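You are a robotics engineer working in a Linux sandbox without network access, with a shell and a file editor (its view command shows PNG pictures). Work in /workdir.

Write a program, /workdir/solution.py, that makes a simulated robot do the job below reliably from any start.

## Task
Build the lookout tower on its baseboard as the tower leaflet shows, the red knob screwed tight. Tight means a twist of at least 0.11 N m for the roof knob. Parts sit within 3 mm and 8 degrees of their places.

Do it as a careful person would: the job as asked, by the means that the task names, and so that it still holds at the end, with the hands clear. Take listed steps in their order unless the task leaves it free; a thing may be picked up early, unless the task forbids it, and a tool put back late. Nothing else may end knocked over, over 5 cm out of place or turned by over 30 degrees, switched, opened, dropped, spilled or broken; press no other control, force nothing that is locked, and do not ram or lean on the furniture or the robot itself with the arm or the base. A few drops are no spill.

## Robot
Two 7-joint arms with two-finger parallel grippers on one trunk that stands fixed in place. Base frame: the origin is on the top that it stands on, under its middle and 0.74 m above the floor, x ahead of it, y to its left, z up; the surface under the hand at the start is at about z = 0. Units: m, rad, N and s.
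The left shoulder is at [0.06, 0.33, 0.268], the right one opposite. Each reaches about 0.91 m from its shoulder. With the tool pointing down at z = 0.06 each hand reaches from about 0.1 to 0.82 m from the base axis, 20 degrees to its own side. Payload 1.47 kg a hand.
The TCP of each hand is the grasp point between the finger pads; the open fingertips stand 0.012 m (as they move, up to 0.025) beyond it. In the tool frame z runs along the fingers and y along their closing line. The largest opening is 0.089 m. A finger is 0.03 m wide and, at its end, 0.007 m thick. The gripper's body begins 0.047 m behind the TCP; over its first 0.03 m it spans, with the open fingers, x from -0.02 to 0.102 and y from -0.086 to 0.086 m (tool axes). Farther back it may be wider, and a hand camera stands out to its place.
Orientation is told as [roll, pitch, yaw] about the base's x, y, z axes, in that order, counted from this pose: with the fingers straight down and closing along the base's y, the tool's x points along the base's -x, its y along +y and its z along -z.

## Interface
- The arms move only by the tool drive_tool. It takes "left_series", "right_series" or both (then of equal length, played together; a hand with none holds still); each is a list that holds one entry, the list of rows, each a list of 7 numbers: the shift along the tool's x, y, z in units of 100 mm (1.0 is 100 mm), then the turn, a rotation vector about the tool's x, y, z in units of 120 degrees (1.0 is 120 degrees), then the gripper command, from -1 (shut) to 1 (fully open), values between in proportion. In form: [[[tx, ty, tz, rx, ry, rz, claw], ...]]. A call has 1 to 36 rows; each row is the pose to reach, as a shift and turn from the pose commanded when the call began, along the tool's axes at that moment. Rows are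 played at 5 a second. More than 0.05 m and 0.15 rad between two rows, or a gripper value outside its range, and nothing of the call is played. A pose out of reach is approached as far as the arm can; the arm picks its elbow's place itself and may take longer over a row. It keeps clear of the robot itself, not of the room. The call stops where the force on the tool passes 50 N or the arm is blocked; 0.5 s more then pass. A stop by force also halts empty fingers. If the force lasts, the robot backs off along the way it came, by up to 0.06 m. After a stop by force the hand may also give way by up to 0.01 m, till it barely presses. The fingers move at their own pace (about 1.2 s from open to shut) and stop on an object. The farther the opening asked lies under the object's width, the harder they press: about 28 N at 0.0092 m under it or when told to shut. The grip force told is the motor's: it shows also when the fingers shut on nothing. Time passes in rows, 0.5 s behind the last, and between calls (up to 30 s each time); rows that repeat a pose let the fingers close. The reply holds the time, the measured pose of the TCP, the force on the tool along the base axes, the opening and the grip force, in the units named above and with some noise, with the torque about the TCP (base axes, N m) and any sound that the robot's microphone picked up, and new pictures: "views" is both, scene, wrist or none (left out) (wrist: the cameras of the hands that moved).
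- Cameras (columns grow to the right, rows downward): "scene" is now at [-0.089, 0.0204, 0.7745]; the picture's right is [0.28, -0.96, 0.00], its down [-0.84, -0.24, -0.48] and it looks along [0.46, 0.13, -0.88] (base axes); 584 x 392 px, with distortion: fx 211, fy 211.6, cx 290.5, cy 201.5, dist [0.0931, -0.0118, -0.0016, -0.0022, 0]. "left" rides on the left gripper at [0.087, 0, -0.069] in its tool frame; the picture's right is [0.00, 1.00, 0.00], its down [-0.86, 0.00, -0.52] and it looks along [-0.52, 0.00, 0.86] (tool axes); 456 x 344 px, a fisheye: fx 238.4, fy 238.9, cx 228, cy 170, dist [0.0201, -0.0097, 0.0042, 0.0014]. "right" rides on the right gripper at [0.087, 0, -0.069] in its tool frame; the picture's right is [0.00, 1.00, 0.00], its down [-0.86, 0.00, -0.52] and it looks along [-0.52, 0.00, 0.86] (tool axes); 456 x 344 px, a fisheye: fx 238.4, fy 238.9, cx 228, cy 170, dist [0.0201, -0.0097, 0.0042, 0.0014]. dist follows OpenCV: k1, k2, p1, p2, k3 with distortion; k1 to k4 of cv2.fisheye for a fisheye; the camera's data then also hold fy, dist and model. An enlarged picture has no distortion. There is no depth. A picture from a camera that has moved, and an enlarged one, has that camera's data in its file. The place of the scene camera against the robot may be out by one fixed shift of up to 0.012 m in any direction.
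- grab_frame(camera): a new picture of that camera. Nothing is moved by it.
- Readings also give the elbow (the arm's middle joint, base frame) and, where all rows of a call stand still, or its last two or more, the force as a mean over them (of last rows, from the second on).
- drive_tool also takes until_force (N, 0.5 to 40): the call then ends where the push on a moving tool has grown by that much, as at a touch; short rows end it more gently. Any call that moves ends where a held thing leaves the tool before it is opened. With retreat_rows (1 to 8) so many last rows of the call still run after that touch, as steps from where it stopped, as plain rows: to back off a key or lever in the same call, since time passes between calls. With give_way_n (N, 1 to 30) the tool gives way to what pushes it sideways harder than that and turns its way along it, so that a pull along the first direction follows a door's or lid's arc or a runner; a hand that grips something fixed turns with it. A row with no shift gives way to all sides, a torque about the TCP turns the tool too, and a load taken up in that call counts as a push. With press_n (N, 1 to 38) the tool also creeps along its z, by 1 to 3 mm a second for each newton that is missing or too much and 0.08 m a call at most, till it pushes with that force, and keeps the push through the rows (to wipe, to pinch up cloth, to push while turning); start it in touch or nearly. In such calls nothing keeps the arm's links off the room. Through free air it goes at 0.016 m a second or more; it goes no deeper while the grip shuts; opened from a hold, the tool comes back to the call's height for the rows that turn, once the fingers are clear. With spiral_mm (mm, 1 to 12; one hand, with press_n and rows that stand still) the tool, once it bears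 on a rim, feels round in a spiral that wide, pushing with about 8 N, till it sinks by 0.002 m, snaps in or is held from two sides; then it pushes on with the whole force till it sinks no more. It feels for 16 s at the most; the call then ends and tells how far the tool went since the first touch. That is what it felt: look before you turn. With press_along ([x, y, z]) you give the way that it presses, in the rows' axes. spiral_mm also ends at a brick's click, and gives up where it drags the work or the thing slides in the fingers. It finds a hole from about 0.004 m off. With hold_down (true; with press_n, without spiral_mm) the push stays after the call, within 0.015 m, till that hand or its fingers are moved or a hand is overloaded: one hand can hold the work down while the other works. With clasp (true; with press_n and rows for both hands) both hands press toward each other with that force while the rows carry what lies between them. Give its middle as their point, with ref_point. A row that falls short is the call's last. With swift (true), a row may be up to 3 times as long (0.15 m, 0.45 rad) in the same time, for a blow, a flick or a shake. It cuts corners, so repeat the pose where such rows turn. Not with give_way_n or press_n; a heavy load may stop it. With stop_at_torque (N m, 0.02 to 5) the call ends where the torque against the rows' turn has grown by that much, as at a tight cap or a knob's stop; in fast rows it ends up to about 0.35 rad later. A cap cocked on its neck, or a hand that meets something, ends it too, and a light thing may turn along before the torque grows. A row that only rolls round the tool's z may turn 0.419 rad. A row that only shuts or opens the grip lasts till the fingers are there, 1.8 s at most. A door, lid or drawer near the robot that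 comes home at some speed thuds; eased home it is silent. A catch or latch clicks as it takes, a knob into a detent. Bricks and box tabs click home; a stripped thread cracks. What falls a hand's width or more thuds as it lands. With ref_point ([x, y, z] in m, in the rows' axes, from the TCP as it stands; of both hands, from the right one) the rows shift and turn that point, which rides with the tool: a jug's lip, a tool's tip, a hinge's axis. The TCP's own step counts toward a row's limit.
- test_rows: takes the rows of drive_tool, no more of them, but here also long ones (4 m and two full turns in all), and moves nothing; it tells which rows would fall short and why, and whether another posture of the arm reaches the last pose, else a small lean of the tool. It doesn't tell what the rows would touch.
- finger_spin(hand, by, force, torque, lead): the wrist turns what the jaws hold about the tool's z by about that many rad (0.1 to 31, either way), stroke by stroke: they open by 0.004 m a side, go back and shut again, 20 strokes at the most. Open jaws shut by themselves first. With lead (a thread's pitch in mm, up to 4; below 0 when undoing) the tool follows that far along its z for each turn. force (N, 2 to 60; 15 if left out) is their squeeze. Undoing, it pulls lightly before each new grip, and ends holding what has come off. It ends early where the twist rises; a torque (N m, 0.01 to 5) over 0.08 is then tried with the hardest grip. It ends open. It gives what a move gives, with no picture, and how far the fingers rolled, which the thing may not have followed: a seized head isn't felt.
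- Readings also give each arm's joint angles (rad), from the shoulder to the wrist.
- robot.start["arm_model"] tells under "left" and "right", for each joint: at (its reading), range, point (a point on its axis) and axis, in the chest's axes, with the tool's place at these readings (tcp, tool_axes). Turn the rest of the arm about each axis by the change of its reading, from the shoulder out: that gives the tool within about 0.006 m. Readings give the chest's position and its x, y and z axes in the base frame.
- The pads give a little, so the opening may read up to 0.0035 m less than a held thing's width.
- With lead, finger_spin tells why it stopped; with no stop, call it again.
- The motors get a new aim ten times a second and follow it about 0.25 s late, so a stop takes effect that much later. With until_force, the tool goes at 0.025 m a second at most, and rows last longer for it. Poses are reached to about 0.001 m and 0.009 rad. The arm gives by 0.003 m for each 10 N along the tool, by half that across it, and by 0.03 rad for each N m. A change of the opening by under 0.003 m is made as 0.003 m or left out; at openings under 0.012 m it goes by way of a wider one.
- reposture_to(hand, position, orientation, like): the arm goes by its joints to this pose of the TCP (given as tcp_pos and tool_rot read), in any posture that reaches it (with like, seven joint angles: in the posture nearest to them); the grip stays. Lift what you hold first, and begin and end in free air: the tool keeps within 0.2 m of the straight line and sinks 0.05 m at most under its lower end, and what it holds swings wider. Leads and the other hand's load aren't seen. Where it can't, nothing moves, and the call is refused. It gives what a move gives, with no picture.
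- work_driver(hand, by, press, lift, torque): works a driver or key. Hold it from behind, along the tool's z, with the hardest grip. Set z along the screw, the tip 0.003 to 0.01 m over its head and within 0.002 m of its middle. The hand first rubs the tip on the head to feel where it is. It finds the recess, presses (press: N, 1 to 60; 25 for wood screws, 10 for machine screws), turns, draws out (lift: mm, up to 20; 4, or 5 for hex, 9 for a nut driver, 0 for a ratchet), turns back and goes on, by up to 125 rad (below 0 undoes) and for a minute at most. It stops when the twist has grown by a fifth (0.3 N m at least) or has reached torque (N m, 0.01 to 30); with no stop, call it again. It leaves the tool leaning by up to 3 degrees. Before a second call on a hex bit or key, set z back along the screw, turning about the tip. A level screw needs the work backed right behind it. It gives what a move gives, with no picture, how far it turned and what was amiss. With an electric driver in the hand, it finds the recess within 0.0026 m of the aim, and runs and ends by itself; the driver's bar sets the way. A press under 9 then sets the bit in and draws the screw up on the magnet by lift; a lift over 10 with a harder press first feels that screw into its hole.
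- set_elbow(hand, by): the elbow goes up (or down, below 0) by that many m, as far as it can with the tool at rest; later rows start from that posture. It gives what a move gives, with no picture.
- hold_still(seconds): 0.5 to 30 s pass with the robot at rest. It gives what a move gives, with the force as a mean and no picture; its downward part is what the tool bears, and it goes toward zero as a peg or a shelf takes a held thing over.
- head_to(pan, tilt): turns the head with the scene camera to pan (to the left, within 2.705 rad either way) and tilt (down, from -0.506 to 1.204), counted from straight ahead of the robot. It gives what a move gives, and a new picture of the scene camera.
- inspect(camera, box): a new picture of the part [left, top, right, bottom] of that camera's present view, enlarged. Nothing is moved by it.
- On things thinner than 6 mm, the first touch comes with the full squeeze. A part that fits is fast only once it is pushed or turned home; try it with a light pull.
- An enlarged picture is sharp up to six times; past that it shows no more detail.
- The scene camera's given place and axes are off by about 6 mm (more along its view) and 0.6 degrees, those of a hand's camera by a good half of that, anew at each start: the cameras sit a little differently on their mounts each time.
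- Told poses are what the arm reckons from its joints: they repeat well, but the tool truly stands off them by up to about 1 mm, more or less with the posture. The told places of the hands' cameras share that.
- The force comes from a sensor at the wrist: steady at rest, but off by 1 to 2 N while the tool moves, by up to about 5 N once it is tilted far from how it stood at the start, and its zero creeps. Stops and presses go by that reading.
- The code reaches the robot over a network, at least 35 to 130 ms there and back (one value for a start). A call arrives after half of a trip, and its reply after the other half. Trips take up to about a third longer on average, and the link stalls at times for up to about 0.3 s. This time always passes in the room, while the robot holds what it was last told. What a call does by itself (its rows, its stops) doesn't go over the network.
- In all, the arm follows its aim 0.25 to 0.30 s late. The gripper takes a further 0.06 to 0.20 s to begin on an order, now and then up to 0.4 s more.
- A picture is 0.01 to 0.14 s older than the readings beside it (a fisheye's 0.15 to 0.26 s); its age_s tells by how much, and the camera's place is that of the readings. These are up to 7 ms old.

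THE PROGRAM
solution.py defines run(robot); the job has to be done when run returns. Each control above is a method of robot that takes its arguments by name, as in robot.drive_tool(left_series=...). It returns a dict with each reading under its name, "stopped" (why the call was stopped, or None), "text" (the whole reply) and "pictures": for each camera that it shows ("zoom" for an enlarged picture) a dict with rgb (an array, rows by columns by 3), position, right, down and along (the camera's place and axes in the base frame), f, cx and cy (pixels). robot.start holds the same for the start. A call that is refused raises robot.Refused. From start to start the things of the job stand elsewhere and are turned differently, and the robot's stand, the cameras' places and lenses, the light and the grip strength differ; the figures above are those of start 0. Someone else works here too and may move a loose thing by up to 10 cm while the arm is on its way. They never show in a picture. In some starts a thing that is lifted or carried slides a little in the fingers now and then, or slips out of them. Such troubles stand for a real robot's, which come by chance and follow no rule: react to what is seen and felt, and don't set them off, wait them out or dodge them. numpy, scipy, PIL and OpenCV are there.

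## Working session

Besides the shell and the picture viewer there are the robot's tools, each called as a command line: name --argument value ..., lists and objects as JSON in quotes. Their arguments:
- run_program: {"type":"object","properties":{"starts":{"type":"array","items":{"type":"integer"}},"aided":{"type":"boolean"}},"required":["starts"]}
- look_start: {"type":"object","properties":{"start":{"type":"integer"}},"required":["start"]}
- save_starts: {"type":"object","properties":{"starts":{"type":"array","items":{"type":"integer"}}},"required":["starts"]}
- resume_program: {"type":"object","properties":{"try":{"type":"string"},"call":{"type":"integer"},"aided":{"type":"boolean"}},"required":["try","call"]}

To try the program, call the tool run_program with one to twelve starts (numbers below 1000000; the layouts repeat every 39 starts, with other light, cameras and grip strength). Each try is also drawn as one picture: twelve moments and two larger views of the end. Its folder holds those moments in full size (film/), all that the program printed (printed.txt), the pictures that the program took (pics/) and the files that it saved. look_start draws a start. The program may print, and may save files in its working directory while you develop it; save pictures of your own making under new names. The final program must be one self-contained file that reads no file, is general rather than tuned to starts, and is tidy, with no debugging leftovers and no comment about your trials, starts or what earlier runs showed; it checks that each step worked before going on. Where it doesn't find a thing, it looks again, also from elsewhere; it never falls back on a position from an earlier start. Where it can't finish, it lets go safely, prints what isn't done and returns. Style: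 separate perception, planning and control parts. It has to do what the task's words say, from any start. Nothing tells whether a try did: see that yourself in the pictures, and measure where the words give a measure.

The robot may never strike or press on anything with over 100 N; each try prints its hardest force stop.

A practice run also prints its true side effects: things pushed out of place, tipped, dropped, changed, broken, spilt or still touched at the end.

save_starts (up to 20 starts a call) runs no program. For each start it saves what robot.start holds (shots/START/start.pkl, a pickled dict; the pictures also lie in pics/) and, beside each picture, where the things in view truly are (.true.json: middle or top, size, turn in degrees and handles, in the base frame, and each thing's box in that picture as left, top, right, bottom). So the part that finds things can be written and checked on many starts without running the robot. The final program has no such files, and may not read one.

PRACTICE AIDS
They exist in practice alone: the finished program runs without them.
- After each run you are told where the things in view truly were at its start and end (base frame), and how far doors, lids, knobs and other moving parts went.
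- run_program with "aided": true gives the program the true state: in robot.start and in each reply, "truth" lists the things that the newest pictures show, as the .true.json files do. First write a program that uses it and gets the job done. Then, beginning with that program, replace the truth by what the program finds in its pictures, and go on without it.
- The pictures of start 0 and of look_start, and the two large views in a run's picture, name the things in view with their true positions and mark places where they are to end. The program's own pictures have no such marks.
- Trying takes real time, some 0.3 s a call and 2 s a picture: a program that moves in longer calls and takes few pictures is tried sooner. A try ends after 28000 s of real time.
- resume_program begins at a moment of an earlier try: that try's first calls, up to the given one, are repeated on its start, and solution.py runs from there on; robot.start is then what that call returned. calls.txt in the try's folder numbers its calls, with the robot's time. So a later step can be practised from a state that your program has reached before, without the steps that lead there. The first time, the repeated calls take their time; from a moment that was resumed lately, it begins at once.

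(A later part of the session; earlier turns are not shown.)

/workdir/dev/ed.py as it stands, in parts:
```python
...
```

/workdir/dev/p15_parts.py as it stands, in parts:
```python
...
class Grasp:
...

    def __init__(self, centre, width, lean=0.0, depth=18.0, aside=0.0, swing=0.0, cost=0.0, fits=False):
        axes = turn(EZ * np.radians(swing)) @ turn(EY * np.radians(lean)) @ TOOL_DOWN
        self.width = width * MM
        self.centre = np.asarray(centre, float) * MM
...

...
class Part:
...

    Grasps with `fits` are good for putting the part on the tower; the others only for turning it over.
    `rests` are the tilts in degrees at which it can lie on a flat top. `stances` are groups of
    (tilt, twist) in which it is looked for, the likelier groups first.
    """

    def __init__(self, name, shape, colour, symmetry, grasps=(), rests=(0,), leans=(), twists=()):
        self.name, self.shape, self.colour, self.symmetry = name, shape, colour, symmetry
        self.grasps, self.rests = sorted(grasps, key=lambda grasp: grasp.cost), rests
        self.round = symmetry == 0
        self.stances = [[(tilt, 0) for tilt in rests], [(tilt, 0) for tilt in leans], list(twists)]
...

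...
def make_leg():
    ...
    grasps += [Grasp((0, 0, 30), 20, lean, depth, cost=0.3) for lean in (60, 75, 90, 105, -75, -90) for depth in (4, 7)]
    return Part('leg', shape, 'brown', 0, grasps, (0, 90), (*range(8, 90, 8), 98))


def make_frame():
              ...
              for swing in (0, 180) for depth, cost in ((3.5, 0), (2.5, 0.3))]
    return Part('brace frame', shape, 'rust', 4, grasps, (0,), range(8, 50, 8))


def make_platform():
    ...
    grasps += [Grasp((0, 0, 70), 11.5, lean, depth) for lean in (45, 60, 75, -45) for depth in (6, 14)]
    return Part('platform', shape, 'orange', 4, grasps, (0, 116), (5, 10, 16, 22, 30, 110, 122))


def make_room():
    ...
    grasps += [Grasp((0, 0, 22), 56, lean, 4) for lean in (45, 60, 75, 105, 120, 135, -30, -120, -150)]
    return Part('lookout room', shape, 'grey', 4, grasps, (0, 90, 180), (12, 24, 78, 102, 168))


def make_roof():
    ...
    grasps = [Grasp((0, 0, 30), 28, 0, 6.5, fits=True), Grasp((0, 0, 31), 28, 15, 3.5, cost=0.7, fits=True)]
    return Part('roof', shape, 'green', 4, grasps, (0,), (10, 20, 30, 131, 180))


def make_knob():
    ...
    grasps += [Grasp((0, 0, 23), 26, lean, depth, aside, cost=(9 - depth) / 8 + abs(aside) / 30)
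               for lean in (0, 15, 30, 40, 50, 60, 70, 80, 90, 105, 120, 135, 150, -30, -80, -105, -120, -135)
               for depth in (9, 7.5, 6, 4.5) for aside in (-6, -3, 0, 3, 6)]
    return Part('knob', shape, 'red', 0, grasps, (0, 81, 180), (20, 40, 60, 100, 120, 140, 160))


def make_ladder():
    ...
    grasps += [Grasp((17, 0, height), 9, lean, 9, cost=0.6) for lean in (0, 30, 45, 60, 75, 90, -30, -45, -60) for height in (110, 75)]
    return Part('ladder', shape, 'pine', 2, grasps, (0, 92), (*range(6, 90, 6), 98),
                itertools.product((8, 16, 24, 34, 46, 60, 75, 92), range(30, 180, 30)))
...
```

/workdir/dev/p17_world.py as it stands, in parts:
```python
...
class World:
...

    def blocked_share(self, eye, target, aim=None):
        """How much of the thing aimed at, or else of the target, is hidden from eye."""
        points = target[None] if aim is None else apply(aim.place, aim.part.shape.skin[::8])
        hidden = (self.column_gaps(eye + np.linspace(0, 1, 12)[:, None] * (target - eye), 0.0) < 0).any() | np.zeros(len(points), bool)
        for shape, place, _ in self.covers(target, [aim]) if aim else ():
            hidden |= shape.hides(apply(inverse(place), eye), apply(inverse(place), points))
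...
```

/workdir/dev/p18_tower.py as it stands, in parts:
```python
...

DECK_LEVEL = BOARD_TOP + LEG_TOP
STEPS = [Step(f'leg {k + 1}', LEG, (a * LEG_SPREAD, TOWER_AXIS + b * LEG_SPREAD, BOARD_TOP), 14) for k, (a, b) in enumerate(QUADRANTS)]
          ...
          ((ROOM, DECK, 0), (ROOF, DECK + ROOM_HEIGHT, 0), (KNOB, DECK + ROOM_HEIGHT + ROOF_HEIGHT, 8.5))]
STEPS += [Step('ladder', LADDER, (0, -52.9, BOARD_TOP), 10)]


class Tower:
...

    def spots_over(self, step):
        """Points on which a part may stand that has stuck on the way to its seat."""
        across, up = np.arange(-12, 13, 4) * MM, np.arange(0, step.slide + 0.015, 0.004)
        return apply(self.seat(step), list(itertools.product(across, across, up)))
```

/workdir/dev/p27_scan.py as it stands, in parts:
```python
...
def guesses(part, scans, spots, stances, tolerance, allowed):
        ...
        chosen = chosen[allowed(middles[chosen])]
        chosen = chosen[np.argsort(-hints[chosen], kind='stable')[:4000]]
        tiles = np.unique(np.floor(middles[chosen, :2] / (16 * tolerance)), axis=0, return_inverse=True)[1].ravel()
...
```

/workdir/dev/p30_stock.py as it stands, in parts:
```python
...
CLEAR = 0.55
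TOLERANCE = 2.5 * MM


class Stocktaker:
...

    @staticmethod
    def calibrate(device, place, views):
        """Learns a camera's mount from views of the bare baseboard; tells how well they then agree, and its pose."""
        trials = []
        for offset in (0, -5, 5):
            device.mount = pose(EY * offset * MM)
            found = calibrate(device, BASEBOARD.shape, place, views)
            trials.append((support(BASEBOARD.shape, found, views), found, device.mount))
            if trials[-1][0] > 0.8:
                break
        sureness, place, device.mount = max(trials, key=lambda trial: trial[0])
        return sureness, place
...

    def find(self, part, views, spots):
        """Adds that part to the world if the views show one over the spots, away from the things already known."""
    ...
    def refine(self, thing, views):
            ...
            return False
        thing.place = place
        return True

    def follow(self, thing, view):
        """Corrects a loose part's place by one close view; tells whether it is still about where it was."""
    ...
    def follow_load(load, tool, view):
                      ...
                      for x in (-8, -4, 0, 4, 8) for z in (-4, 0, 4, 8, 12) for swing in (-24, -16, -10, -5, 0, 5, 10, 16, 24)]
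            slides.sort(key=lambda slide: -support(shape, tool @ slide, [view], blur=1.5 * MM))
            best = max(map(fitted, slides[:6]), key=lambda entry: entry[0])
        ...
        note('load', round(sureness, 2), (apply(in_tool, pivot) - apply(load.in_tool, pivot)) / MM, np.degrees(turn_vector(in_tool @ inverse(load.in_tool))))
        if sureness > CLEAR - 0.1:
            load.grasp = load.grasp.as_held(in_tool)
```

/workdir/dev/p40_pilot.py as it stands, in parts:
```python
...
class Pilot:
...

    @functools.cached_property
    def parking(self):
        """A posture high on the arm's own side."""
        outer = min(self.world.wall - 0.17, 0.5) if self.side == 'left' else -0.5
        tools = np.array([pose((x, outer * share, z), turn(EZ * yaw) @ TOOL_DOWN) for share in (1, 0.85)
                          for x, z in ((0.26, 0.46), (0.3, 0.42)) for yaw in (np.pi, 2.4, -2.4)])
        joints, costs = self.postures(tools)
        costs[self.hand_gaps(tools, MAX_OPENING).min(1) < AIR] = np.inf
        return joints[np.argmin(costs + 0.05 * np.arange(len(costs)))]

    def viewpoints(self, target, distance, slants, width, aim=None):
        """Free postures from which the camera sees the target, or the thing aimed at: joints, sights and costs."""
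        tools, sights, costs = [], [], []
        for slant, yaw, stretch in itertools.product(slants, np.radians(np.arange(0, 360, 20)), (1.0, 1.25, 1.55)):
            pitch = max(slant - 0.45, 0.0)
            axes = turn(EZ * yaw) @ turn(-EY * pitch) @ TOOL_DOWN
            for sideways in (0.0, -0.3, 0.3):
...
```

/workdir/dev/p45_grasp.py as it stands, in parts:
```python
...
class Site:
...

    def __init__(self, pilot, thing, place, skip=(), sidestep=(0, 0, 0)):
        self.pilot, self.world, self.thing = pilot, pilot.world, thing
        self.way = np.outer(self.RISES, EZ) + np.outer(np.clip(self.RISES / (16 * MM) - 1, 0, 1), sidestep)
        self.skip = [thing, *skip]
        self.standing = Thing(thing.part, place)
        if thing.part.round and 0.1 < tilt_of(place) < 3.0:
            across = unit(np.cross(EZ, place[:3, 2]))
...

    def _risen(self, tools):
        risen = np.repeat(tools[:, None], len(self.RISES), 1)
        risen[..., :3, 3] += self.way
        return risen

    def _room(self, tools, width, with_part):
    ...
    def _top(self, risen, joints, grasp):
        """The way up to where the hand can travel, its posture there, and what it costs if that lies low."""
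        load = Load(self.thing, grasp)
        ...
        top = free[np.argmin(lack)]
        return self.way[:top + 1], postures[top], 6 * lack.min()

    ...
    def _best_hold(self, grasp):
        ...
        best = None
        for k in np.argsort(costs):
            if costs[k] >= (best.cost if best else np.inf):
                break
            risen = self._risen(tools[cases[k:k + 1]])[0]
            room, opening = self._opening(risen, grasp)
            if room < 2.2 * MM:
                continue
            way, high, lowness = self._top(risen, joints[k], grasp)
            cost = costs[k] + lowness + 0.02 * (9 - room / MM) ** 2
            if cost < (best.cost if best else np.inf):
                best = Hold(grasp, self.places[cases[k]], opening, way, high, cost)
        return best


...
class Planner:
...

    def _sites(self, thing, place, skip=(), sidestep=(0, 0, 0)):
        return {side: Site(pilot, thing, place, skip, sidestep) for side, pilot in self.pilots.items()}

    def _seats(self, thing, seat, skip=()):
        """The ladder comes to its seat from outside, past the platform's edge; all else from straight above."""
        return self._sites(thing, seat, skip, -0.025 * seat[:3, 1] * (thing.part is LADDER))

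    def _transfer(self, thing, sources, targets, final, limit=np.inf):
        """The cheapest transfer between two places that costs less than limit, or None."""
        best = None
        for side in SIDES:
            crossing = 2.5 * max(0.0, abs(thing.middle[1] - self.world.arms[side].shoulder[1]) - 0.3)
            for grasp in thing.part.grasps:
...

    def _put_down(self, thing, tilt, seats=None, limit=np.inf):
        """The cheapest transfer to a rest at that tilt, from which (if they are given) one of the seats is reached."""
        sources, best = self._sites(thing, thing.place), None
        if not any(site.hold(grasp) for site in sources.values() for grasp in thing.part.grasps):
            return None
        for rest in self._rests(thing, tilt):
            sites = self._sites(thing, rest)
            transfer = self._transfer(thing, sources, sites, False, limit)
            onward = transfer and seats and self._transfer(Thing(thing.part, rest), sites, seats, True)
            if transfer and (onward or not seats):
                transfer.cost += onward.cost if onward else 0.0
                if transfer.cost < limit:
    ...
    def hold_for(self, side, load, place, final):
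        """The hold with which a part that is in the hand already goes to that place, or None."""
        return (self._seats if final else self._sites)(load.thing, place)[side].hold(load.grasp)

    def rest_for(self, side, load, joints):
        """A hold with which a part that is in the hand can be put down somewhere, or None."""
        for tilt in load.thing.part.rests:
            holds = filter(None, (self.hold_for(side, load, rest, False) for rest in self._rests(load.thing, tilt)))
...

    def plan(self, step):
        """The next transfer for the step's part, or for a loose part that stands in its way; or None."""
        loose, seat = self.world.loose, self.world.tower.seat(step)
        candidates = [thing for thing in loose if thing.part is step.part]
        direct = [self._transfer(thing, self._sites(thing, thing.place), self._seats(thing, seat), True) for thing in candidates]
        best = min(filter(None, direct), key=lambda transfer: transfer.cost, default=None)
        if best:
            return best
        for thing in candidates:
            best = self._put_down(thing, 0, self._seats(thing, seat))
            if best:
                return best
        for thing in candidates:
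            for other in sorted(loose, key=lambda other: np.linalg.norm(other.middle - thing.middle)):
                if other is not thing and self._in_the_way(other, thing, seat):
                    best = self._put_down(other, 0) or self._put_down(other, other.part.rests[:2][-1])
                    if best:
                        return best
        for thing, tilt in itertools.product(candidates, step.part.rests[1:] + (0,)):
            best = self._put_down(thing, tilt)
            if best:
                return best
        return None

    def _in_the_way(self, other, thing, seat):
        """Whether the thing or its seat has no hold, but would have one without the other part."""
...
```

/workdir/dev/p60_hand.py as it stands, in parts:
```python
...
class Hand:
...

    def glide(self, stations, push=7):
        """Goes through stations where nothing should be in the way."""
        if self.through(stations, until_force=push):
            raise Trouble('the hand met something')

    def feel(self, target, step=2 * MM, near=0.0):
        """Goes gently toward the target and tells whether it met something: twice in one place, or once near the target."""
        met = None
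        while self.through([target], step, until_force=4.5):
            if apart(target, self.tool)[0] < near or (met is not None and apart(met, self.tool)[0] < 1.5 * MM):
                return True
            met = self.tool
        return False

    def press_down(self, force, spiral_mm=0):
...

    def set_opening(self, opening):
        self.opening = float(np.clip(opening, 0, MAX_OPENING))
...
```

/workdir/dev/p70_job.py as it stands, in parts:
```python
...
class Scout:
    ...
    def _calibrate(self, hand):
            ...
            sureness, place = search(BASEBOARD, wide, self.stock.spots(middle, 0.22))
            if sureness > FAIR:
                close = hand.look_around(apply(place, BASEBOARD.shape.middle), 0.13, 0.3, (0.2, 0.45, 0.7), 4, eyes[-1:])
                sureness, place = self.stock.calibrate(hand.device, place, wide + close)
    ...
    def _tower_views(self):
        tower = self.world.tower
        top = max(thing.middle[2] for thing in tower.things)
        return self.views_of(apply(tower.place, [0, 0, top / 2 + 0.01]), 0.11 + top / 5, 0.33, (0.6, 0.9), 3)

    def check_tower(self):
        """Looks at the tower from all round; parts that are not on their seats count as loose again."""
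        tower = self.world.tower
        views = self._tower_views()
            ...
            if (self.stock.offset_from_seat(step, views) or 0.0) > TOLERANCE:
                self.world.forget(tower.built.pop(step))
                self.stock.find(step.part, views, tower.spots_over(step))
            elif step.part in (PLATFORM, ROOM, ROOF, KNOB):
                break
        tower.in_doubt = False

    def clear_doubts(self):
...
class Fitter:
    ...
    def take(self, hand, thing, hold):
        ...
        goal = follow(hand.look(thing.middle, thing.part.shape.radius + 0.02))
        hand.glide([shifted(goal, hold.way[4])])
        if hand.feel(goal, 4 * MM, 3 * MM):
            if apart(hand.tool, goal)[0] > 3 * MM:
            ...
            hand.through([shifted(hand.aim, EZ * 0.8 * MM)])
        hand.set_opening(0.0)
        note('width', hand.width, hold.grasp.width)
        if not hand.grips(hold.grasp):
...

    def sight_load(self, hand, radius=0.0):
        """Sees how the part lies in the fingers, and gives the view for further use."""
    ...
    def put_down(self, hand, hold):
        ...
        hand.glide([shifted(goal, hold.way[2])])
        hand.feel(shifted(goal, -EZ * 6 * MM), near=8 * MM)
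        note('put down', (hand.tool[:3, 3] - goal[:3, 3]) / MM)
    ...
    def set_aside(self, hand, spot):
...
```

```bash
cd /workdir/dev && cat > /tmp/e1.py <<'E'
import sys; sys.path.insert(0,'/workdir/dev')
from ed import edit
edit('p15_parts.py',
("""    def __init__(self, centre, width, lean=0.0, depth=18.0, aside=0.0, swing=0.0, cost=0.0, fits=False):
        axes = turn(EZ * np.radians(swing)) @ turn(EY * np.radians(lean)) @ TOOL_DOWN
""","""    def __init__(self, centre, width, lean=0.0, depth=18.0, aside=0.0, swing=0.0, cost=0.0, fits=False, roll=0.0):
        axes = turn(EZ * np.radians(swing)) @ turn(EX * np.radians(roll)) @ turn(EY * np.radians(lean)) @ TOOL_DOWN
"""),
("""    `rests` are the tilts in degrees at which it can lie on a flat top. `stances` are groups of
    (tilt, twist) in which it is looked for, the likelier groups first.
    \"\"\"

    def __init__(self, name, shape, colour, symmetry, grasps=(), rests=(0,), leans=(), twists=()):
        self.name, self.shape, self.colour, self.symmetry = name, shape, colour, symmetry
        self.grasps, self.rests = sorted(grasps, key=lambda grasp: grasp.cost), rests
""","""    `stages` are the tilts in degrees at which it may be put down on the way to standing upright, the best first.
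    It is looked for at the tilts `rests`, then at the tilts `leans`, then at the pairs of tilt and twist `twists`.
    \"\"\"

    def __init__(self, name, shape, colour, symmetry, grasps=(), stages=(0,), rests=(0,), leans=(), twists=()):
        self.name, self.shape, self.colour, self.symmetry = name, shape, colour, symmetry
        self.grasps, self.stages = sorted(grasps, key=lambda grasp: grasp.cost), stages
"""),
("grasps, (0, 90), (*range(8, 90, 8), 98))","grasps, (0, 90), (0, 90), (*range(8, 90, 8), 98))"),
("""    return Part('brace frame', shape, 'rust', 4, grasps, (0,), range(8, 50, 8))""",
"""    grasps += [Grasp((0, 37, 5), 24, lean, 3.5, swing=swing, cost=0.5) for swing in (0, 180) for lean in (-30, 30)]
    grasps += [Grasp((0, 40, 5), 10, 0, 8, swing=swing, cost=0.5, roll=roll) for swing, roll in ((0, -90), (180, 90))]
    return Part('brace frame', shape, 'rust', 4, grasps, (0, 25, 50), (0,), range(8, 90, 8))"""),
("grasps, (0, 116), (5, 10, 16, 22, 30, 110, 122))","grasps, (0, 30, 116), (0, 116), (5, 10, 16, 22, 30, 110, 122))"),
("grasps, (0, 90, 180), (12, 24, 78, 102, 168))","grasps, (0, 25, 90), (0, 90, 180), (12, 24, 78, 102, 168))"),
("""    return Part('roof', shape, 'green', 4, grasps, (0,), (10, 20, 30, 131, 180))""",
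"""    grasps += [Grasp((x, 0, 2), 84, lean, 7, cost=0.5) for x in (-20, 0, 20) for lean in range(-165, 181, 15) if abs(lean) > 40]
    return Part('roof', shape, 'green', 4, grasps, (0, 30, 55, 131), (0, 131, 180), (10, 20, 30, 45, 60, 120, 145, 165))"""),
("""               for lean in (0, 15, 30, 40, 50, 60, 70, 80, 90, 105, 120, 135, 150, -30, -80, -105, -120, -135)
               for depth in (9, 7.5, 6, 4.5) for aside in (-6, -3, 0, 3, 6)]
    return Part('knob', shape, 'red', 0, grasps, (0, 81, 180), (20, 40, 60, 100, 120, 140, 160))""",
"""               for lean in (0, 15, 30, 40, 50, 60, 70, 80, 90, 105, 120, 135, 150, 165, 180, -30, -80, -105, -120, -135, -165)
               for depth in (9, 7.5, 6, 4.5) for aside in (-6, -3, 0, 3, 6)]
    for roll, width, y, z in ((35, 34.3, 1.5, 13.5), (60, 36.6, -2, 16.5), (90, 33, 0, 16.5)):
        grasps += [Grasp((0, sign * y, z), width, lean, depth, cost=1.5, roll=sign * roll)
                   for sign in (-1, 1) for lean in range(0, 360 if roll < 90 else 1, 30) for depth in (9, 6)]
    return Part('knob', shape, 'red', 0, grasps, (0, 81, 110, 135), (0, 81, 180), (20, 40, 60, 100, 120, 140, 160))"""),
("grasps, (0, 92), (*range(6, 90, 6), 98),","grasps, (0, 92), (0, 92), (*range(6, 90, 6), 98),"),
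)
edit('p17_world.py',
("""    def blocked_share(self, eye, target, aim=None):
        \"\"\"How much of the thing aimed at, or else of the target, is hidden from eye.\"\"\"""",
"""    def blocked_share(self, eye, target, aim=None, skip=()):
        \"\"\"How much of the thing aimed at, or else of the target, is hidden from eye.\"\"\""""),
("self.covers(target, [aim]) if aim","self.covers(target, [aim, *skip]) if aim"))
edit('p18_tower.py',
('''    def spots_over(self, step):
        """Points on which a part may stand that has stuck on the way to its seat."""
        across, up = np.arange(-12, 13, 4) * MM, np.arange(0, step.slide + 0.015, 0.004)
        return apply(self.seat(step), list(itertools.product(across, across, up)))''',
'''    def bears(self, step, thing):
        """Whether a loose part is on the step's seat, or on the thread over it."""
        rise = np.clip(thing.place[2, 3] - self.seat(step)[2, 3], 0, step.thread)
        return thing.part is step.part and step.part.mismatch(thing.place, shifted(self.seat(step), EZ * rise)) < TOLERANCE

    def perches(self):
        """Points on and about the tower on which a part may have stuck or landed."""
        across, up = np.arange(-56, 57, 4) * MM, np.arange(BOARD_TOP * MM, self.shape.bounds[1, 2] + 0.01, 0.005)
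        return apply(self.place @ pose(EY * TOWER_AXIS * MM), list(itertools.product(across, across, up)))'''),
("DECK_LEVEL = BOARD_TOP","TOLERANCE = 2.5 * MM\nDECK_LEVEL = BOARD_TOP"))
edit('p27_scan.py',("[:4000]]","[:7000]]"))
edit('p30_stock.py',
("TOLERANCE = 2.5 * MM\n",""),
("def find(self, part, views, spots):","def find(self, part, views, spots, needed=FAIR):"),
("        if sureness > FAIR:\n            world.parts.append(Thing(part, place))",
 "        note('find', part.name, round(sureness, 2), place is not None and (place[:3, 3], np.degrees(tilt_of(place))))\n        if sureness > needed:\n            world.parts.append(Thing(part, place))"),
('''    @staticmethod
    def follow_load(load, tool, view):
        """Corrects how a part lies in the fingers, where it can slide and swing only between the pads."""
        shape, pivot = load.thing.part.shape, load.grasp.centre
        if not in_sight(shape, tool @ load.in_tool, [view]):
            return

        def fitted(in_tool):
            place = fit(shape, tool @ in_tool, [view], COARSE + FINE[2:], IN_HAND, tool[:3, :3], pivot=pivot)
            return support(shape, place, [view]), inverse(tool) @ place
''','''    def follow_load(self, load, tool, view):
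        """Corrects how a part lies in the fingers, where it can slide and swing only between the pads."""
        shape, pivot = load.thing.part.shape, load.grasp.centre
        covers = [(*cover[:2], 2 * MM) for cover in self.world.covers(tool[:3, 3])]
        if not in_sight(shape, tool @ load.in_tool, [view], covers):
            return

        def fitted(in_tool):
            place = fit(shape, tool @ in_tool, [view], COARSE + FINE[2:], IN_HAND, tool[:3, :3], covers, pivot)
            return support(shape, place, [view], covers), inverse(tool) @ place
'''),
("-support(shape, tool @ slide, [view], blur=1.5 * MM))","-support(shape, tool @ slide, [view], covers, 1.5 * MM))"),
("        if sureness > CLEAR - 0.1:\n            load.grasp",
 "        if sureness > (0.75 if load.thing.part.mismatch(in_tool, load.in_tool) > 3 * MM else CLEAR):\n            load.grasp"),
)
edit('p45_grasp.py',
('''    def __init__(self, pilot, thing, place, skip=(), sidestep=(0, 0, 0)):
        self.pilot, self.world, self.thing = pilot, pilot.world, thing
        self.way = np.outer(self.RISES, EZ) + np.outer(np.clip(self.RISES / (16 * MM) - 1, 0, 1), sidestep)
        self.skip = [thing, *skip]
        self.standing = Thing(thing.part, place)
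''','''    def __init__(self, pilot, thing, place, skip=(), seat=False):
        self.pilot, self.world, self.thing = pilot, pilot.world, thing
        self.skip, self.seat = [thing, *skip], seat
        self.standing = Thing(thing.part, place)
'''),
('''    def _risen(self, tools):
        risen = np.repeat(tools[:, None], len(self.RISES), 1)
        risen[..., :3, 3] += self.way
        return risen
''','''    @functools.cached_property
    def ways(self):
        """The shifts by which the hand may leave: straight up, or up and toward the side with the most room.

        Seats are left straight up, but for the ladder's, which is left outward past the platform's edge.
        """
        def way(sidestep, span):
            return np.outer(self.RISES, EZ) + np.outer(np.clip((self.RISES - 16 * MM) / span, 0, 1), sidestep)

        if self.seat:
            return [way(-0.025 * self.standing.place[:3, 1] * (self.thing.part is LADDER), 16 * MM)]
        sides = np.array([heading(angle) for angle in np.arange(16) * np.pi / 8])
        probes = self.standing.middle + 0.06 * sides[:, None] + np.outer([0.05, 0.13, 0.21], EZ)
        room = self.world.gaps(probes, 0.15, self.skip)[:, 1:].min(1)
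        return [way(np.zeros(3), 1.0), way(0.08 * sides[room.argmax()], 84 * MM)]
'''),
('''        """The way up to where the hand can travel, its posture there, and what it costs if that lies low."""''',
 '''        """How far up along risen the hand has to go before it can travel, its posture there, and the cost if that is low."""'''),
("return self.way[:top + 1], postures[top], 6 * lack.min()","return top, postures[top], 6 * lack.min()"),
('''        for k in np.argsort(costs):
            if costs[k] >= (best.cost if best else np.inf):
                break
            risen = self._risen(tools[cases[k:k + 1]])[0]
            room, opening = self._opening(risen, grasp)
            if room < 2.2 * MM:
                continue
            way, high, lowness = self._top(risen, joints[k], grasp)
            cost = costs[k] + lowness + 0.02 * (9 - room / MM) ** 2
            if cost < (best.cost if best else np.inf):
                best = Hold(grasp, self.places[cases[k]], opening, way, high, cost)
        return best
''','''        for k, (detour, way) in itertools.product(np.argsort(costs), enumerate(self.ways)):
            tool, cost = tools[cases[k]], costs[k] + 0.5 * detour
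            if cost >= (best.cost if best else np.inf):
                continue
            risen = np.array([shifted(tool, shift) for shift in way])
            room, opening = self._opening(risen, grasp)
            if room < 2.2 * MM:
                continue
            top, high, lowness = self._top(risen, joints[k], grasp)
            hidden = self.world.blocked_share(apply(tool, CAMERA_IN_TOOL), self.standing.middle, self.standing, self.skip)
            cost += lowness + 0.02 * (9 - room / MM) ** 2 + 2 * hidden * (self.thing.part is LEG)
            if cost < (best.cost if best else np.inf):
                best = Hold(grasp, self.places[cases[k]], opening, way[:top + 1], high, cost)
        return best
'''),
('''    def _sites(self, thing, place, skip=(), sidestep=(0, 0, 0)):
        return {side: Site(pilot, thing, place, skip, sidestep) for side, pilot in self.pilots.items()}

    def _seats(self, thing, seat, skip=()):
        """The ladder comes to its seat from outside, past the platform's edge; all else from straight above."""
        return self._sites(thing, seat, skip, -0.025 * seat[:3, 1] * (thing.part is LADDER))

    def _transfer(self, thing, sources, targets, final, limit=np.inf):
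        """The cheapest transfer between two places that costs less than limit, or None."""
        best = None
        for side in SIDES:
''','''    def _sites(self, thing, place, skip=(), seat=False):
        return {side: Site(pilot, thing, place, skip, seat) for side, pilot in self.pilots.items()}

    def _transfer(self, thing, sources, targets, limit=np.inf):
        """The cheapest transfer between two places that costs less than limit, or None."""
        best = None
        for side in SIDES:
            final = targets[side].seat
'''),
('''    def _put_down(self, thing, tilt, seats=None, limit=np.inf):
        """The cheapest transfer to a rest at that tilt, from which (if they are given) one of the seats is reached."""
        sources, best = self._sites(thing, thing.place), None
        if not any(site.hold(grasp) for site in sources.values() for grasp in thing.part.grasps):
            return None
        for rest in self._rests(thing, tilt):
            sites = self._sites(thing, rest)
            transfer = self._transfer(thing, sources, sites, False, limit)
            onward = transfer and seats and self._transfer(Thing(thing.part, rest), sites, seats, True)
            if transfer and (onward or not seats):
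''','''    def _put_down(self, thing, sources, tilt, goals=None):
        """The cheapest transfer to a rest at that tilt, from which the goals are reached if there are any."""
        best, limit = None, np.inf
        if not any(site.hold(grasp) for site in sources.values() for grasp in thing.part.grasps):
            return None
        for rest in self._rests(thing, tilt):
            sites = self._sites(thing, rest)
            transfer = self._transfer(thing, sources, sites, limit)
            onward = transfer and goals and self._transfer(thing, sites, goals, limit - transfer.cost)
            if transfer and (onward or not goals):
'''),
("return (self._seats if final else self._sites)(load.thing, place)[side].hold(load.grasp)","return Site(self.pilots[side], load.thing, place, seat=final).hold(load.grasp)"),
("for tilt in load.thing.part.rests:","for tilt in load.thing.part.stages:"),
)
s=open('p45_grasp.py').read()
a=s.index('    def plan(self, step):'); b=s.index('    def _in_the_way')
s=s[:a]+'''    def plan(self, step):
        """The next transfer for the step's part, or for a loose part that stands in its way; or None."""
        return next(filter(None, self._options(step)), None)

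    def _options(self, step):
        """Straight to the seat; stood up for a new grasp; another part cleared away; laid down for a new grasp."""
        loose, seat = self.world.loose, self.world.tower.seat(step)
        sources = {thing: self._sites(thing, thing.place) for thing in loose}
        seats = {thing: self._sites(thing, seat, seat=True) for thing in loose if thing.part is step.part}
        direct = (self._transfer(thing, sources[thing], seats[thing]) for thing in seats)
        yield min(filter(None, direct), key=lambda transfer: transfer.cost, default=None)
        for thing in seats:
            yield self._put_down(thing, sources[thing], 0, seats[thing])
        for thing, other in itertools.product(seats, loose):
            if other is not thing and self._in_the_way(other, thing, seat):
                yield from (self._put_down(other, sources[other], tilt) for tilt in other.part.stages)
        for thing, tilt in itertools.product(seats, step.part.stages[1:]):
            for upright in self._rests(thing, 0)[:1] * (tilt > 60):
                yield self._put_down(thing, sources[thing], tilt, self._sites(thing, upright))
            yield self._put_down(thing, sources[thing], tilt)
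        for thing in seats:
            yield self._put_down(thing, sources[thing], 0)

'''+s[b:]
open('p45_grasp.py','w').write(s)
edit('p60_hand.py',
('''    def glide(self, stations, push=7):
        """Goes through stations where nothing should be in the way."""
        if self.through(stations, until_force=push):
            raise Trouble('the hand met something')

    def feel(self, target, step=2 * MM, near=0.0):
        """Goes gently toward the target and tells whether it met something: twice in one place, or once near the target."""
        met = None
        while self.through([target], step, until_force=4.5):
            if apart(target, self.tool)[0] < near or (met is not None and apart(met, self.tool)[0] < 1.5 * MM):
                return True
            met = self.tool
        return False
''','''    def feel(self, stations, step=2 * MM, near=0.0, push=4.5):
        """Goes gently through stations and tells whether it met something: twice in one place, or once near the end."""
        met = None
        for _ in range(8):
            if not self.through(stations, step, until_force=push):
                return False
            if apart(stations[-1], self.tool)[0] < near or (met is not None and apart(met, self.tool)[0] < 1.5 * MM):
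                break
            met = self.tool
            passed = np.argmin([np.dot(apart(station, met), (1, 0.1)) for station in stations])
            stations = stations[passed + 1:] or stations[-1:]
        return True

    def glide(self, stations, push=7):
        """Goes through stations where nothing should be in the way."""
        if self.feel(stations, 0.02, push=push):
            raise Trouble('the hand met something')
'''),
('''    def set_opening(self''','''    def unscrew(self, lead):
        """Undoes what lies between the fingers, and tells whether it has come off and is held."""
        stopped = self._move('finger_spin', None, hand=self.side, by=-25.0, lead=-lead, torque=0.3)
        self.opening = self.width
        return 'off' in (stopped or '')

    def set_opening(self'''))
edit('p70_job.py',
("""                self.world.forget(tower.built.pop(step))
                self.stock.find(step.part, views, tower.spots_over(step))
            elif step.part in (PLATFORM, ROOM, ROOF, KNOB):
                break
""","""                self.world.forget(tower.built.pop(step))
            elif step.part in (PLATFORM, ROOM, ROOF, KNOB):
                break
        for part in self.world.missing:
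            self.stock.find(part, views, tower.perches(), SURE)
"""),
("""        hand.glide([shifted(goal, hold.way[4])])
        if hand.feel(goal, 4 * MM, 3 * MM):""","""        if hand.feel([shifted(goal, shift) for shift in hold.way[4::-2]], 4 * MM, 3 * MM):"""),
("""        hand.set_opening(0.0)
        note('width'""","""        if self.world.tower.bears(KNOB_STEP, thing):
            self._unscrew(hand, thing)
        hand.set_opening(0.0)
        note('width'"""),
("""    def sight_load(self""","""    def _unscrew(self, hand, thing):
        \"\"\"Frees a knob that has not gone home, so that it can be put on anew.\"\"\"
        in_tool = inverse(hand.tool) @ thing.place
        if not any(hand.unscrew(self.KNOB_LEAD) for _ in range(4)):
            raise Trouble('the knob does not come off')
        thing.place = hand.tool @ in_tool

    def sight_load(self"""),
("hand.feel(shifted(goal, -EZ * 6 * MM), near=8 * MM)","hand.feel([shifted(goal, -EZ * 6 * MM)], near=8 * MM)"),
("hand.feel(shifted(above, -EZ * above[2, 3]), 4 * MM)","hand.feel([shifted(above, -EZ * above[2, 3])], 4 * MM)"),
("hand.feel(home, 3 * MM if","hand.feel([home], 3 * MM if"),
("""        transfer, tower = self._plan(step), self.world.tower
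""","""        tower = self.world.tower
        for thing in self.world.loose:
            if not step.thread and tower.bears(step, thing):
                tower.built[step] = thing
                return
        transfer = self._plan(step)
"""),
)
edit('p18_tower.py',("STEPS += [Step('ladder', LADDER, (0, -52.9, BOARD_TOP), 10)]\n","STEPS += [Step('ladder', LADDER, (0, -52.9, BOARD_TOP), 10)]\nKNOB_STEP = STEPS[-2]\n"))
E
python3 /tmp/e1.py && cd .. && export OMP_NUM_THREADS=1; (timeout 550 python3 dev/t_seq.py 1 14 0 9 10 12 13  > /tmp/a.txt 2>&1 &) ; timeout 550 python3 dev/t_seq.py 34 11 16 17 21 29 30 > /tmp/b.txt 2>&1; sleep 30; cat /tmp/a.txt /tmp/b.txt
```

```text
0 42s knob l 1°/54/0.9>80°/54/1.7 REST[ 0.36 -0.26]t0 20s | ladde l 3°/68/0.5>45°/68/0.1 REST[0.38 0.42]t0
1 19s knob NOPLAN 0s
9 42s knob r 32°/54/0.2>50°/54/0.6 REST[ 0.34 -0.36]t0 14s
10 48s knob r 40°/54/0.4>40°/54/0.2 REST[ 0.34 -0.14]t0 15s | ladde l 32°/68/0.2>60°/68/1.1 REST[0.14 0.58]t0 14s
12 49s looko r 45°/84/1.9>45°/84/0.1 | knob r 15°/54/0.5>80°/54/1.9 REST[ 0.42 -0.36]t0 9s | ladde r 13°/57/3.4>13°/78/0.2 REST[0.41 0.24]t92 19s | ladde l 32°/68/0.5>60°/68/0.2 REST[0.38 0.3 ]t0
13 29s knob r 5°/54/0.1>50°/54/0.5 REST[ 0.38 -0.29]t0 10s
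14 40s looko r 30°/84/1.1>30°/84/0.1 | knob r 11°/54/0.7>70°/54/1.2 REST[ 0.32 -0.34]t0 13s | ladde l 45°/68/0.7>45°/68/0.9 REST[0.28 0.44]t0 6s
11 42s looko r 35°/84/1.9>45°/84/0.1 | knob r 3°/54/1.4>80°/54/2.0 REST[ 0.38 -0.45]t0 16s | ladde l 30°/68/0.2>30°/68/0.1 REST[0.28 0.23]t0 4s
16 34s knob r 23°/54/0.0>60°/54/0.7 REST[ 0.38 -0.47]t0 9s | ladde l 1°/68/0.4>60°/68/0.3 REST[0.38 0.17]t0
17 34s leg l 30°/32/1.3>30°/42/0.1 | leg l 45°/32/0.7>45°/42/0.1 REST[0.34 0.22]t0 5s | knob r 42°/54/0.2>40°/54/0.4 REST[ 0.3  -0.36]t0 13s
21 31s looko l 30°/84/0.6>30°/84/0.1 | knob r 15°/54/1.4>80°/54/2.1 REST[ 0.3  -0.28]t0 10s | ladde l 29°/37/0.3>60°/37/1.3 REST[0.38 0.38]t0
29 51s knob r 15°/54/1.0>15°/54/0.0 REST[ 0.38 -0.25]t81 15s | knob r 11°/54/0.2>70°/54/1.1 REST[ 0.38 -0.26]t0 15s
30 27s leg r 0°/42/1.4>0°/42/0.2 | platf l 15°/40/0.7>15°/40/0.1 | knob r 15°/54/0.6>80°/54/2.0 REST[ 0.36 -0.44]t0 12s
34 112s knob r 2°/54/1.6>70°/54/1.8 REST[ 0.35 -0.01]t110 85s | knob l 40°/54/0.7>70°/54/1.7 REST[ 0.34 -0.02]t0 12s
```

```bash
cd /workdir && cat > dev/why.py <<'E'
def why(pl,thing,sides=SIDES,show=6):
  for side in sides:
    S=Site(pl.pilots[side],thing,thing.place); c=collections.Counter(); best=[]
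    for g in thing.part.grasps:
        tools=S.places@g.tool; cases=np.flatnonzero(tools[:,2,2]<0.1)
        if not len(cases): c['up']+=1; continue
        fl,ar=S._room(tools[cases],g.width,False); ok=(fl>0.8*MM)&(ar>2*MM)
        k=np.argmax(np.minimum(fl-0.8*MM,ar-2*MM)); best.append((round(min(fl[k]-0.8*MM,ar[k]-2*MM)/MM,1),round(fl[k]/MM,1),round(ar[k]/MM,1),round(g.width/MM),tools[cases[k],:3,2].round(2).tolist(),tools[cases[k],:3,1].round(2).tolist()))
        if not ok.any(): c['floor' if (fl<0.8*MM).all() else 'around']+=1; continue
        j,cost=S.pilot.postures(tools[cases[ok]])
        if not np.isfinite(cost).any():
            jj,re=S.pilot.arm.solve(tools[cases[ok]]); c['posture' if re.any() else 'reach']+=1
            continue
        h=S.hold(g)
        if h: c['ok' if S.pilot.route(S.pilot.parking,h.high,h.opening) else 'route']+=1
        else:
            t=tools[cases[ok]][np.argmin(cost)]; room=max(S._opening(np.array([shifted(t,s) for s in way]),g) for way in S.ways)
            c['opening' if room[0]<2.2*MM else 'way']+=1
    print(side,dict(c)); 
  for b in sorted(best,reverse=True)[:show]: print('  ',b)
E
cat > dev/t1.py <<'E'
exec(open('/workdir/dev/t_seq.py').read().split("if __name__")[0]); exec(open('/workdir/dev/why.py').read())
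w=world_of([p for p in SURVEYS if p.endswith('start1')][-1])
for st in STEPS[:-2]:
    t=[t for t in w.loose if t.part is st.part][0]; t.place=w.tower.seat(st); w.tower.built[st]=t
K=[t for t in w.loose if t.part is KNOB][0]
print(K.middle,[ (l.place.round(3),l.margin) for l in w.leaflets][1], apply(K.place,KNOB.shape.skin)[:,2].min())
why(planner_of(w),K,['right'],10)
R=Run([p for p in SURVEYS if p.endswith('start1')][-1])
ims=[]
for k,v in enumerate(R.views):
    u=v.project(K.middle[None])[0]
    if v.inside(u[None],30)[0]:
        im=cv2.resize(v.rgb[int(u[1])-30:int(u[1])+30,int(u[0])-30:int(u[0])+30],None,fx=4,fy=4,interpolation=cv2.INTER_CUBIC); ims.append(im)
sheet(ims[:8],4)
E
python3 dev/t1.py
```

```text
[ 0.49810733 -0.23031538  0.01512012] (array([[ 1.   ,  0.002,  0.002,  0.605],
       [-0.002,  1.   ,  0.002, -0.174],
       [-0.002, -0.002,  1.   ,  0.   ],
       [ 0.   ,  0.   ,  0.   ,  1.   ]]), 0.002) -0.0015011211016279155
right {'up': 81, 'floor': 338, 'around': 102}
   (np.float64(-2.4), np.float64(-1.6), np.float64(4.5), 34, [0.92, -0.05, -0.38], [0.01, -0.99, 0.17])
   (np.float64(-3.6), np.float64(-2.8), np.float64(1.5), 34, [0.92, -0.05, -0.38], [0.01, -0.99, 0.17])
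   (np.float64(-3.7), np.float64(0.7), np.float64(-1.7), 34, [0.61, -0.13, -0.78], [0.01, -0.99, 0.17])
   (np.float64(-3.7), np.float64(0.7), np.float64(-1.7), 34, [0.61, -0.13, -0.78], [-0.01, 0.99, -0.17])
   (np.float64(-5.4), np.float64(-4.6), np.float64(-1.6), 26, [0.15, -0.53, -0.83], [-0.46, 0.71, -0.54])
   (np.float64(-5.4), np.float64(-4.6), np.float64(-3.2), 37, [0.44, 0.25, -0.86], [0.04, 0.95, 0.29])
   (np.float64(-5.4), np.float64(-4.6), np.float64(-3.2), 37, [0.44, 0.25, -0.86], [-0.04, -0.95, -0.29])
   (np.float64(-5.6), np.float64(-2.1), np.float64(-3.6), 34, [0.91, 0.37, -0.19], [0.36, -0.93, -0.06])
   (np.float64(-5.6), np.float64(-4.8), np.float64(-3.4), 26, [0.37, -0.4, -0.84], [-0.46, 0.71, -0.54])
   (np.float64(-5.9), np.float64(-0.0), np.float64(-3.9), 37, [-0.06, 0.3, -0.95], [0.04, 0.95, 0.29])
```

View /tmp/m.png

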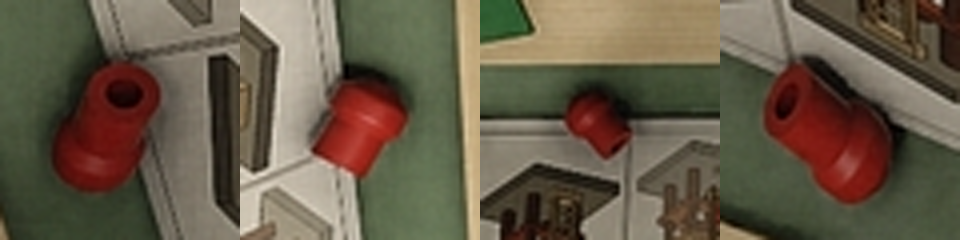

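```bash
cd /workdir/dev && python3 - <<'E'
from ed import edit
edit('p15_parts.py',("""        grasps += [Grasp((0, sign * y, z), width, lean, depth, cost=1.5, roll=sign * roll)
                   for sign in (-1, 1) for lean in range(0, 360 if roll < 90 else 1, 30) for depth in (9, 6)]""",
"""        grasps += [Grasp((0, sign * y, z), width, lean, 7.5, aside, cost=1.5 + abs(aside) / 20, roll=sign * roll)
                   for sign in (-1, 1) for lean in range(0, 360 if roll < 90 else 1, 20) for aside in (0, -7, 7)]"""))
edit('p30_stock.py',("""        thing.place = place
        return True

    def follow(self""","""        corners = apply(place, shape.corners)
        thing.place = shifted(place, EZ * max(0.0, self.world.level_at(corners).min() - corners[:, 2].min()))
        return True

    def follow(self"""))
E
cat > t_rand.py <<'E'
exec(open('/workdir/dev/t_seq.py').read().split("if __name__")[0]); exec(open('/workdir/dev/why.py').read())
rng=np.random.default_rng(int(sys.argv[1]))
STABLE={LEG:(0,90),FRAME:(0,),PLATFORM:(0,116),ROOM:(0,90,180),ROOF:(0,131,180),KNOB:(81,81,135,0,180),LADDER:(0,92)}
want=sys.argv[2].split(',')
for n in range(int(sys.argv[3])):
    path=SURVEYS[rng.integers(len(SURVEYS))]; w=world_of(path)
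    step=[s for s in STEPS if s.label.replace(' ','').startswith(want[n%len(want)])][-1]
    for st in STEPS[:STEPS.index(step)]:
        t=[t for t in w.loose if t.part is st.part][0]; t.place=w.tower.seat(st); w.tower.built[st]=t
    t=[t for t in w.loose if t.part is step.part][0]; home=t.middle
    tilt=rng.choice(STABLE[t.part][(t.part in (ROOF,ROOM,PLATFORM,LEG) and len(sys.argv)>4):])
    while True:
        spot=home+heading(rng.uniform(0,7))*0.12*rng.uniform()**.5; spot[2]=w.level_at(spot)
        P=t.part.resting(spot,rng.uniform(0,7),tilt); sk=apply(P,t.part.shape.skin)
        if w.gaps(sk[None],0.0,[t])[0,1:].min()>0.001 and np.ptp(w.level_at(sk))==0: break
    t.place=P
    simulate(w,f"{path.split('start')[1]} {step.label} {t.middle[:2].round(2)} edge {w.table_edge:.2f} t{tilt} z{P[:2,2].round(1)}",True,[step])
    if step not in w.tower.built: why(planner_of(w),t,show=0)
E
cd ..; export OMP_NUM_THREADS=1; (timeout 570 python3 dev/t_rand.py 1 roof,lookout,platform 18 x > /tmp/a.txt 2>&1 &) ; python3 dev/t_seq.py 1 1 ; timeout 500 python3 dev/t_rand.py 2 knob,leg,ladder 18 > /tmp/b.txt 2>&1; sleep 20; cat /tmp/a.txt /tmp/b.txt
```

```text
1 18s knob NOPLAN 0s
13 roof [ 0.39 -0.13] edge -0.50 t180 z[ 0. -0.] 4s roof NOPLAN 4s
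left {'up': 20, 'opening': 26, 'posture': 1, 'around': 3, 'floor': 9}
right {'up': 20, 'opening': 25, 'reach': 1, 'around': 3, 'floor': 9, 'posture': 1}
10 lookout room [ 0.29 -0.2 ] edge -0.45 t90 z[0.3 1. ] 0s looko r 45°/84/0.5>45°/84/0.1
17 platform [ 0.11 -0.15] edge -0.65 t116 z[0.8 0.5] 0s platform NOPLAN 0s
left {'up': 3, 'floor': 5, 'around': 4}
right {'up': 3, 'floor': 5, 'around': 4}
14 roof [ 0.34 -0.08] edge -0.55 t131 z[0.7 0.3] 2s roof NOPLAN 2s
left {'up': 2, 'opening': 38, 'posture': 9, 'floor': 10}
right {'up': 2, 'opening': 36, 'reach': 10, 'floor': 10, 'posture': 1}
13 lookout room [ 0.41 -0.25] edge -0.50 t90 z[-0.9 -0.4] 1s looko l 45°/84/1.9>45°/84/0.1
13 platform [ 0.27 -0.16] edge -0.50 t116 z[-0.4  0.8] 4s platf r 41°/40/0.1>75°/40/1.3 REST[ 0.18 -0.05]t0 | platf r 0°/40/0.1>0°/40/0.0
34 roof [ 0.45 -0.  ] edge -0.45 t180 z[-0. -0.] 2s roof NOPLAN 2s
left {'up': 20, 'opening': 27, 'floor': 12}
right {'up': 20, 'opening': 27, 'floor': 12}
21 lookout room [ 0.2  -0.14] edge -0.45 t180 z[ 0. -0.] 4s looko r 60°/84/1.3>30°/84/0.3 REST[ 0.21 -0.12]t90 4s | looko r 45°/84/0.4>45°/84/0.1
13 platform [ 0.29 -0.2 ] edge -0.50 t116 z[ 0.8 -0.4] 2s platf r 41°/30/0.1>75°/40/1.0 REST[ 0.18 -0.05]t0 | platf r 0°/40/0.1>0°/40/0.0
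1 roof [ 0.39 -0.2 ] edge -0.55 t131 z[ 0.8 -0.1] 7s roof NOPLAN 7s
left {'up': 2, 'opening': 33, 'reach': 5, 'around': 10, 'floor': 9}
right {'up': 2, 'opening': 33, 'reach': 5, 'around': 10, 'floor': 9}
13 lookout room [ 0.41 -0.27] edge -0.50 t180 z[ 0. -0.] 20s looko r 45°/84/0.5>45°/84/0.4 REST[ 0.38 -0.25]t90 16s | looko r 15°/84/0.0>75°/74/1.8 REST[ 0.18 -0.05]t0 3s | looko r 0°/84/0.1>0°/84/0.3
29 platform [ 0.3  -0.16] edge -0.45 t116 z[-0.8 -0.3] 0s platform NOPLAN 0s
left {'up': 3, 'floor': 5, 'posture': 2, 'around': 2}
right {'up': 3, 'floor': 5, 'reach': 2, 'around': 2}
14 roof [ 0.39 -0.06] edge -0.55 t180 z[0. 0.] 4s roof NOPLAN 4s
left {'up': 20, 'opening': 27, 'floor': 12}
right {'up': 20, 'opening': 27, 'floor': 12}
9 lookout room [ 0.23 -0.53] edge -0.65 t90 z[-0.9 -0.4] 2s looko r 15°/67/0.3>80°/84/1.8 REST[ 0.17 -0.5 ]t25 | looko r 20°/84/0.8>45°/84/0.1
16 platform [ 0.26 -0.45] edge -0.66 t116 z[-0.7 -0.6] 2s platform NOPLAN 2s
left {'up': 3, 'floor': 5, 'reach': 4}
right {'up': 3, 'floor': 5, 'posture': 2, 'reach': 2}
12 roof [ 0.4  -0.09] edge -0.55 t180 z[0. 0.] 4s roof NOPLAN 4s
left {'up': 20, 'opening': 24, 'posture': 3, 'floor': 12}
right {'up': 20, 'opening': 25, 'posture': 2, 'floor': 12}
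14 lookout room [ 0.26 -0.24] edge -0.55 t180 z[0. 0.] 7s looko r 45°/84/0.1>45°/84/0.6 REST[ 0.21 -0.1 ]t90 4s | looko r 15°/84/0.0>75°/74/1.9 REST[ 0.2  -0.08]t0 3s | looko r 0°/84/0.3>0°/84/0.3
11 platform [ 0.17 -0.22] edge -0.66 t116 z[ 0.1 -0.9] 0s platform NOPLAN 0s
left {'up': 3, 'floor': 5, 'around': 4}
right {'up': 3, 'floor': 5, 'around': 4}
29 knob [ 0.46 -0.39] edge -0.45 t81 z[ 1.  -0.2] 0s knob NOPLAN 0s
left {'floor': 400, 'around': 223, 'up': 20}
right {'floor': 400, 'around': 223, 'up': 20}
30 leg 4 [0.14 0.31] edge -0.65 t0 z[0. 0.] 4s leg l 45°/42/0.9>45°/42/0.1 REST[0.38 0.12]t0 4s | leg l 0°/42/0.0>0°/42/0.1
10 ladder [-0.    0.59] edge -0.45 t0 z[0. 0.] 2s ladde l 15°/68/0.5>15°/68/0.0
10 knob [ 0.44 -0.09] edge -0.45 t0 z[0. 0.] 0s knob r 0°/54/0.0>0°/54/0.0
0 leg 4 [0.17 0.59] edge -0.45 t0 z[0. 0.] 2s leg l 15°/42/0.1>15°/42/0.1
30 ladder [0.24 0.3 ] edge -0.65 t92 z[-1. -0.] 151s ladde r 2°/68/2.4>2°/68/1.3 REST[0.33 0.34]t92 149s | ladde l 47°/68/1.3>45°/68/0.1 REST[0.3  0.28]t0 | ladde l 30°/68/0.1>30°/68/0.1
13 knob [ 0.44 -0.41] edge -0.50 t180 z[-0.  0.] 241s knob r 15°/54/0.5>55°/54/0.8 REST[ 0.38 -0.15]t110 228s | knob r 30°/54/0.3>80°/54/1.7 REST[ 0.38 -0.13]t0 13s | knob r 0°/54/0.0>0°/54/0.0
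21 leg 4 [0.19 0.25] edge -0.45 t90 z[-0.3  0.9] 6s leg r 15°/32/1.5>90°/42/1.8 REST[0.16 0.02]t0 4s | leg l 15°/42/0.0>15°/42/0.1
1 ladder [0.34 0.33] edge -0.55 t92 z[ 1.  -0.1] 4s ladde l 17°/68/0.1>75°/68/1.3 REST[0.34 0.34]t0 | ladde l 15°/68/0.0>15°/68/0.5
10 knob [ 0.45 -0.11] edge -0.45 t81 z[-0.1  1. ] 18s knob r 31°/54/0.1>50°/54/0.4 REST[ 0.38 -0.1 ]t0 18s | knob r 0°/54/0.0>0°/54/0.0
10 leg 4 [0.25 0.43] edge -0.45 t90 z[ 1.  -0.3] 3s leg l 15°/42/0.2>75°/42/1.3 REST[0.28 0.4 ]t0 | leg l 15°/42/0.2>15°/42/0.1
29 ladder [0.35 0.46] edge -0.45 t92 z[-0.7 -0.7] 22s ladde l 2°/68/1.0>90°/68/0.5 REST[0.34 0.46]t0 21s | ladde l 0°/68/0.0>0°/68/1.0
1 knob [ 0.43 -0.23] edge -0.55 t81 z[ 0.3 -0.9] 13s knob r 41°/54/0.6>40°/54/0.1 REST[ 0.38 -0.22]t0 13s | knob r 0°/54/0.1>0°/54/0.0
21 leg 4 [0.16 0.4 ] edge -0.45 t0 z[0. 0.] 1s leg l 30°/42/0.5>30°/42/0.2
30 ladder [0.23 0.27] edge -0.65 t0 z[0. 0.] 0s ladde l 30°/68/0.1>30°/68/0.1
10 knob [ 0.4  -0.11] edge -0.45 t0 z[0. 0.] 0s knob r 0°/54/0.0>0°/54/0.0
34 leg 4 [0.23 0.5 ] edge -0.45 t90 z[-0.1  1. ] 4s leg l 15°/42/0.1>75°/42/2.0 REST[0.18 0.54]t0 | leg l 15°/42/0.1>15°/42/0.1
1 ladder [0.29 0.31] edge -0.55 t92 z[-0.9  0.5] 15s ladde r 2°/68/1.2>90°/68/2.1 REST[0.36 0.48]t0 14s | ladde l 15°/68/0.0>15°/68/0.5
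```

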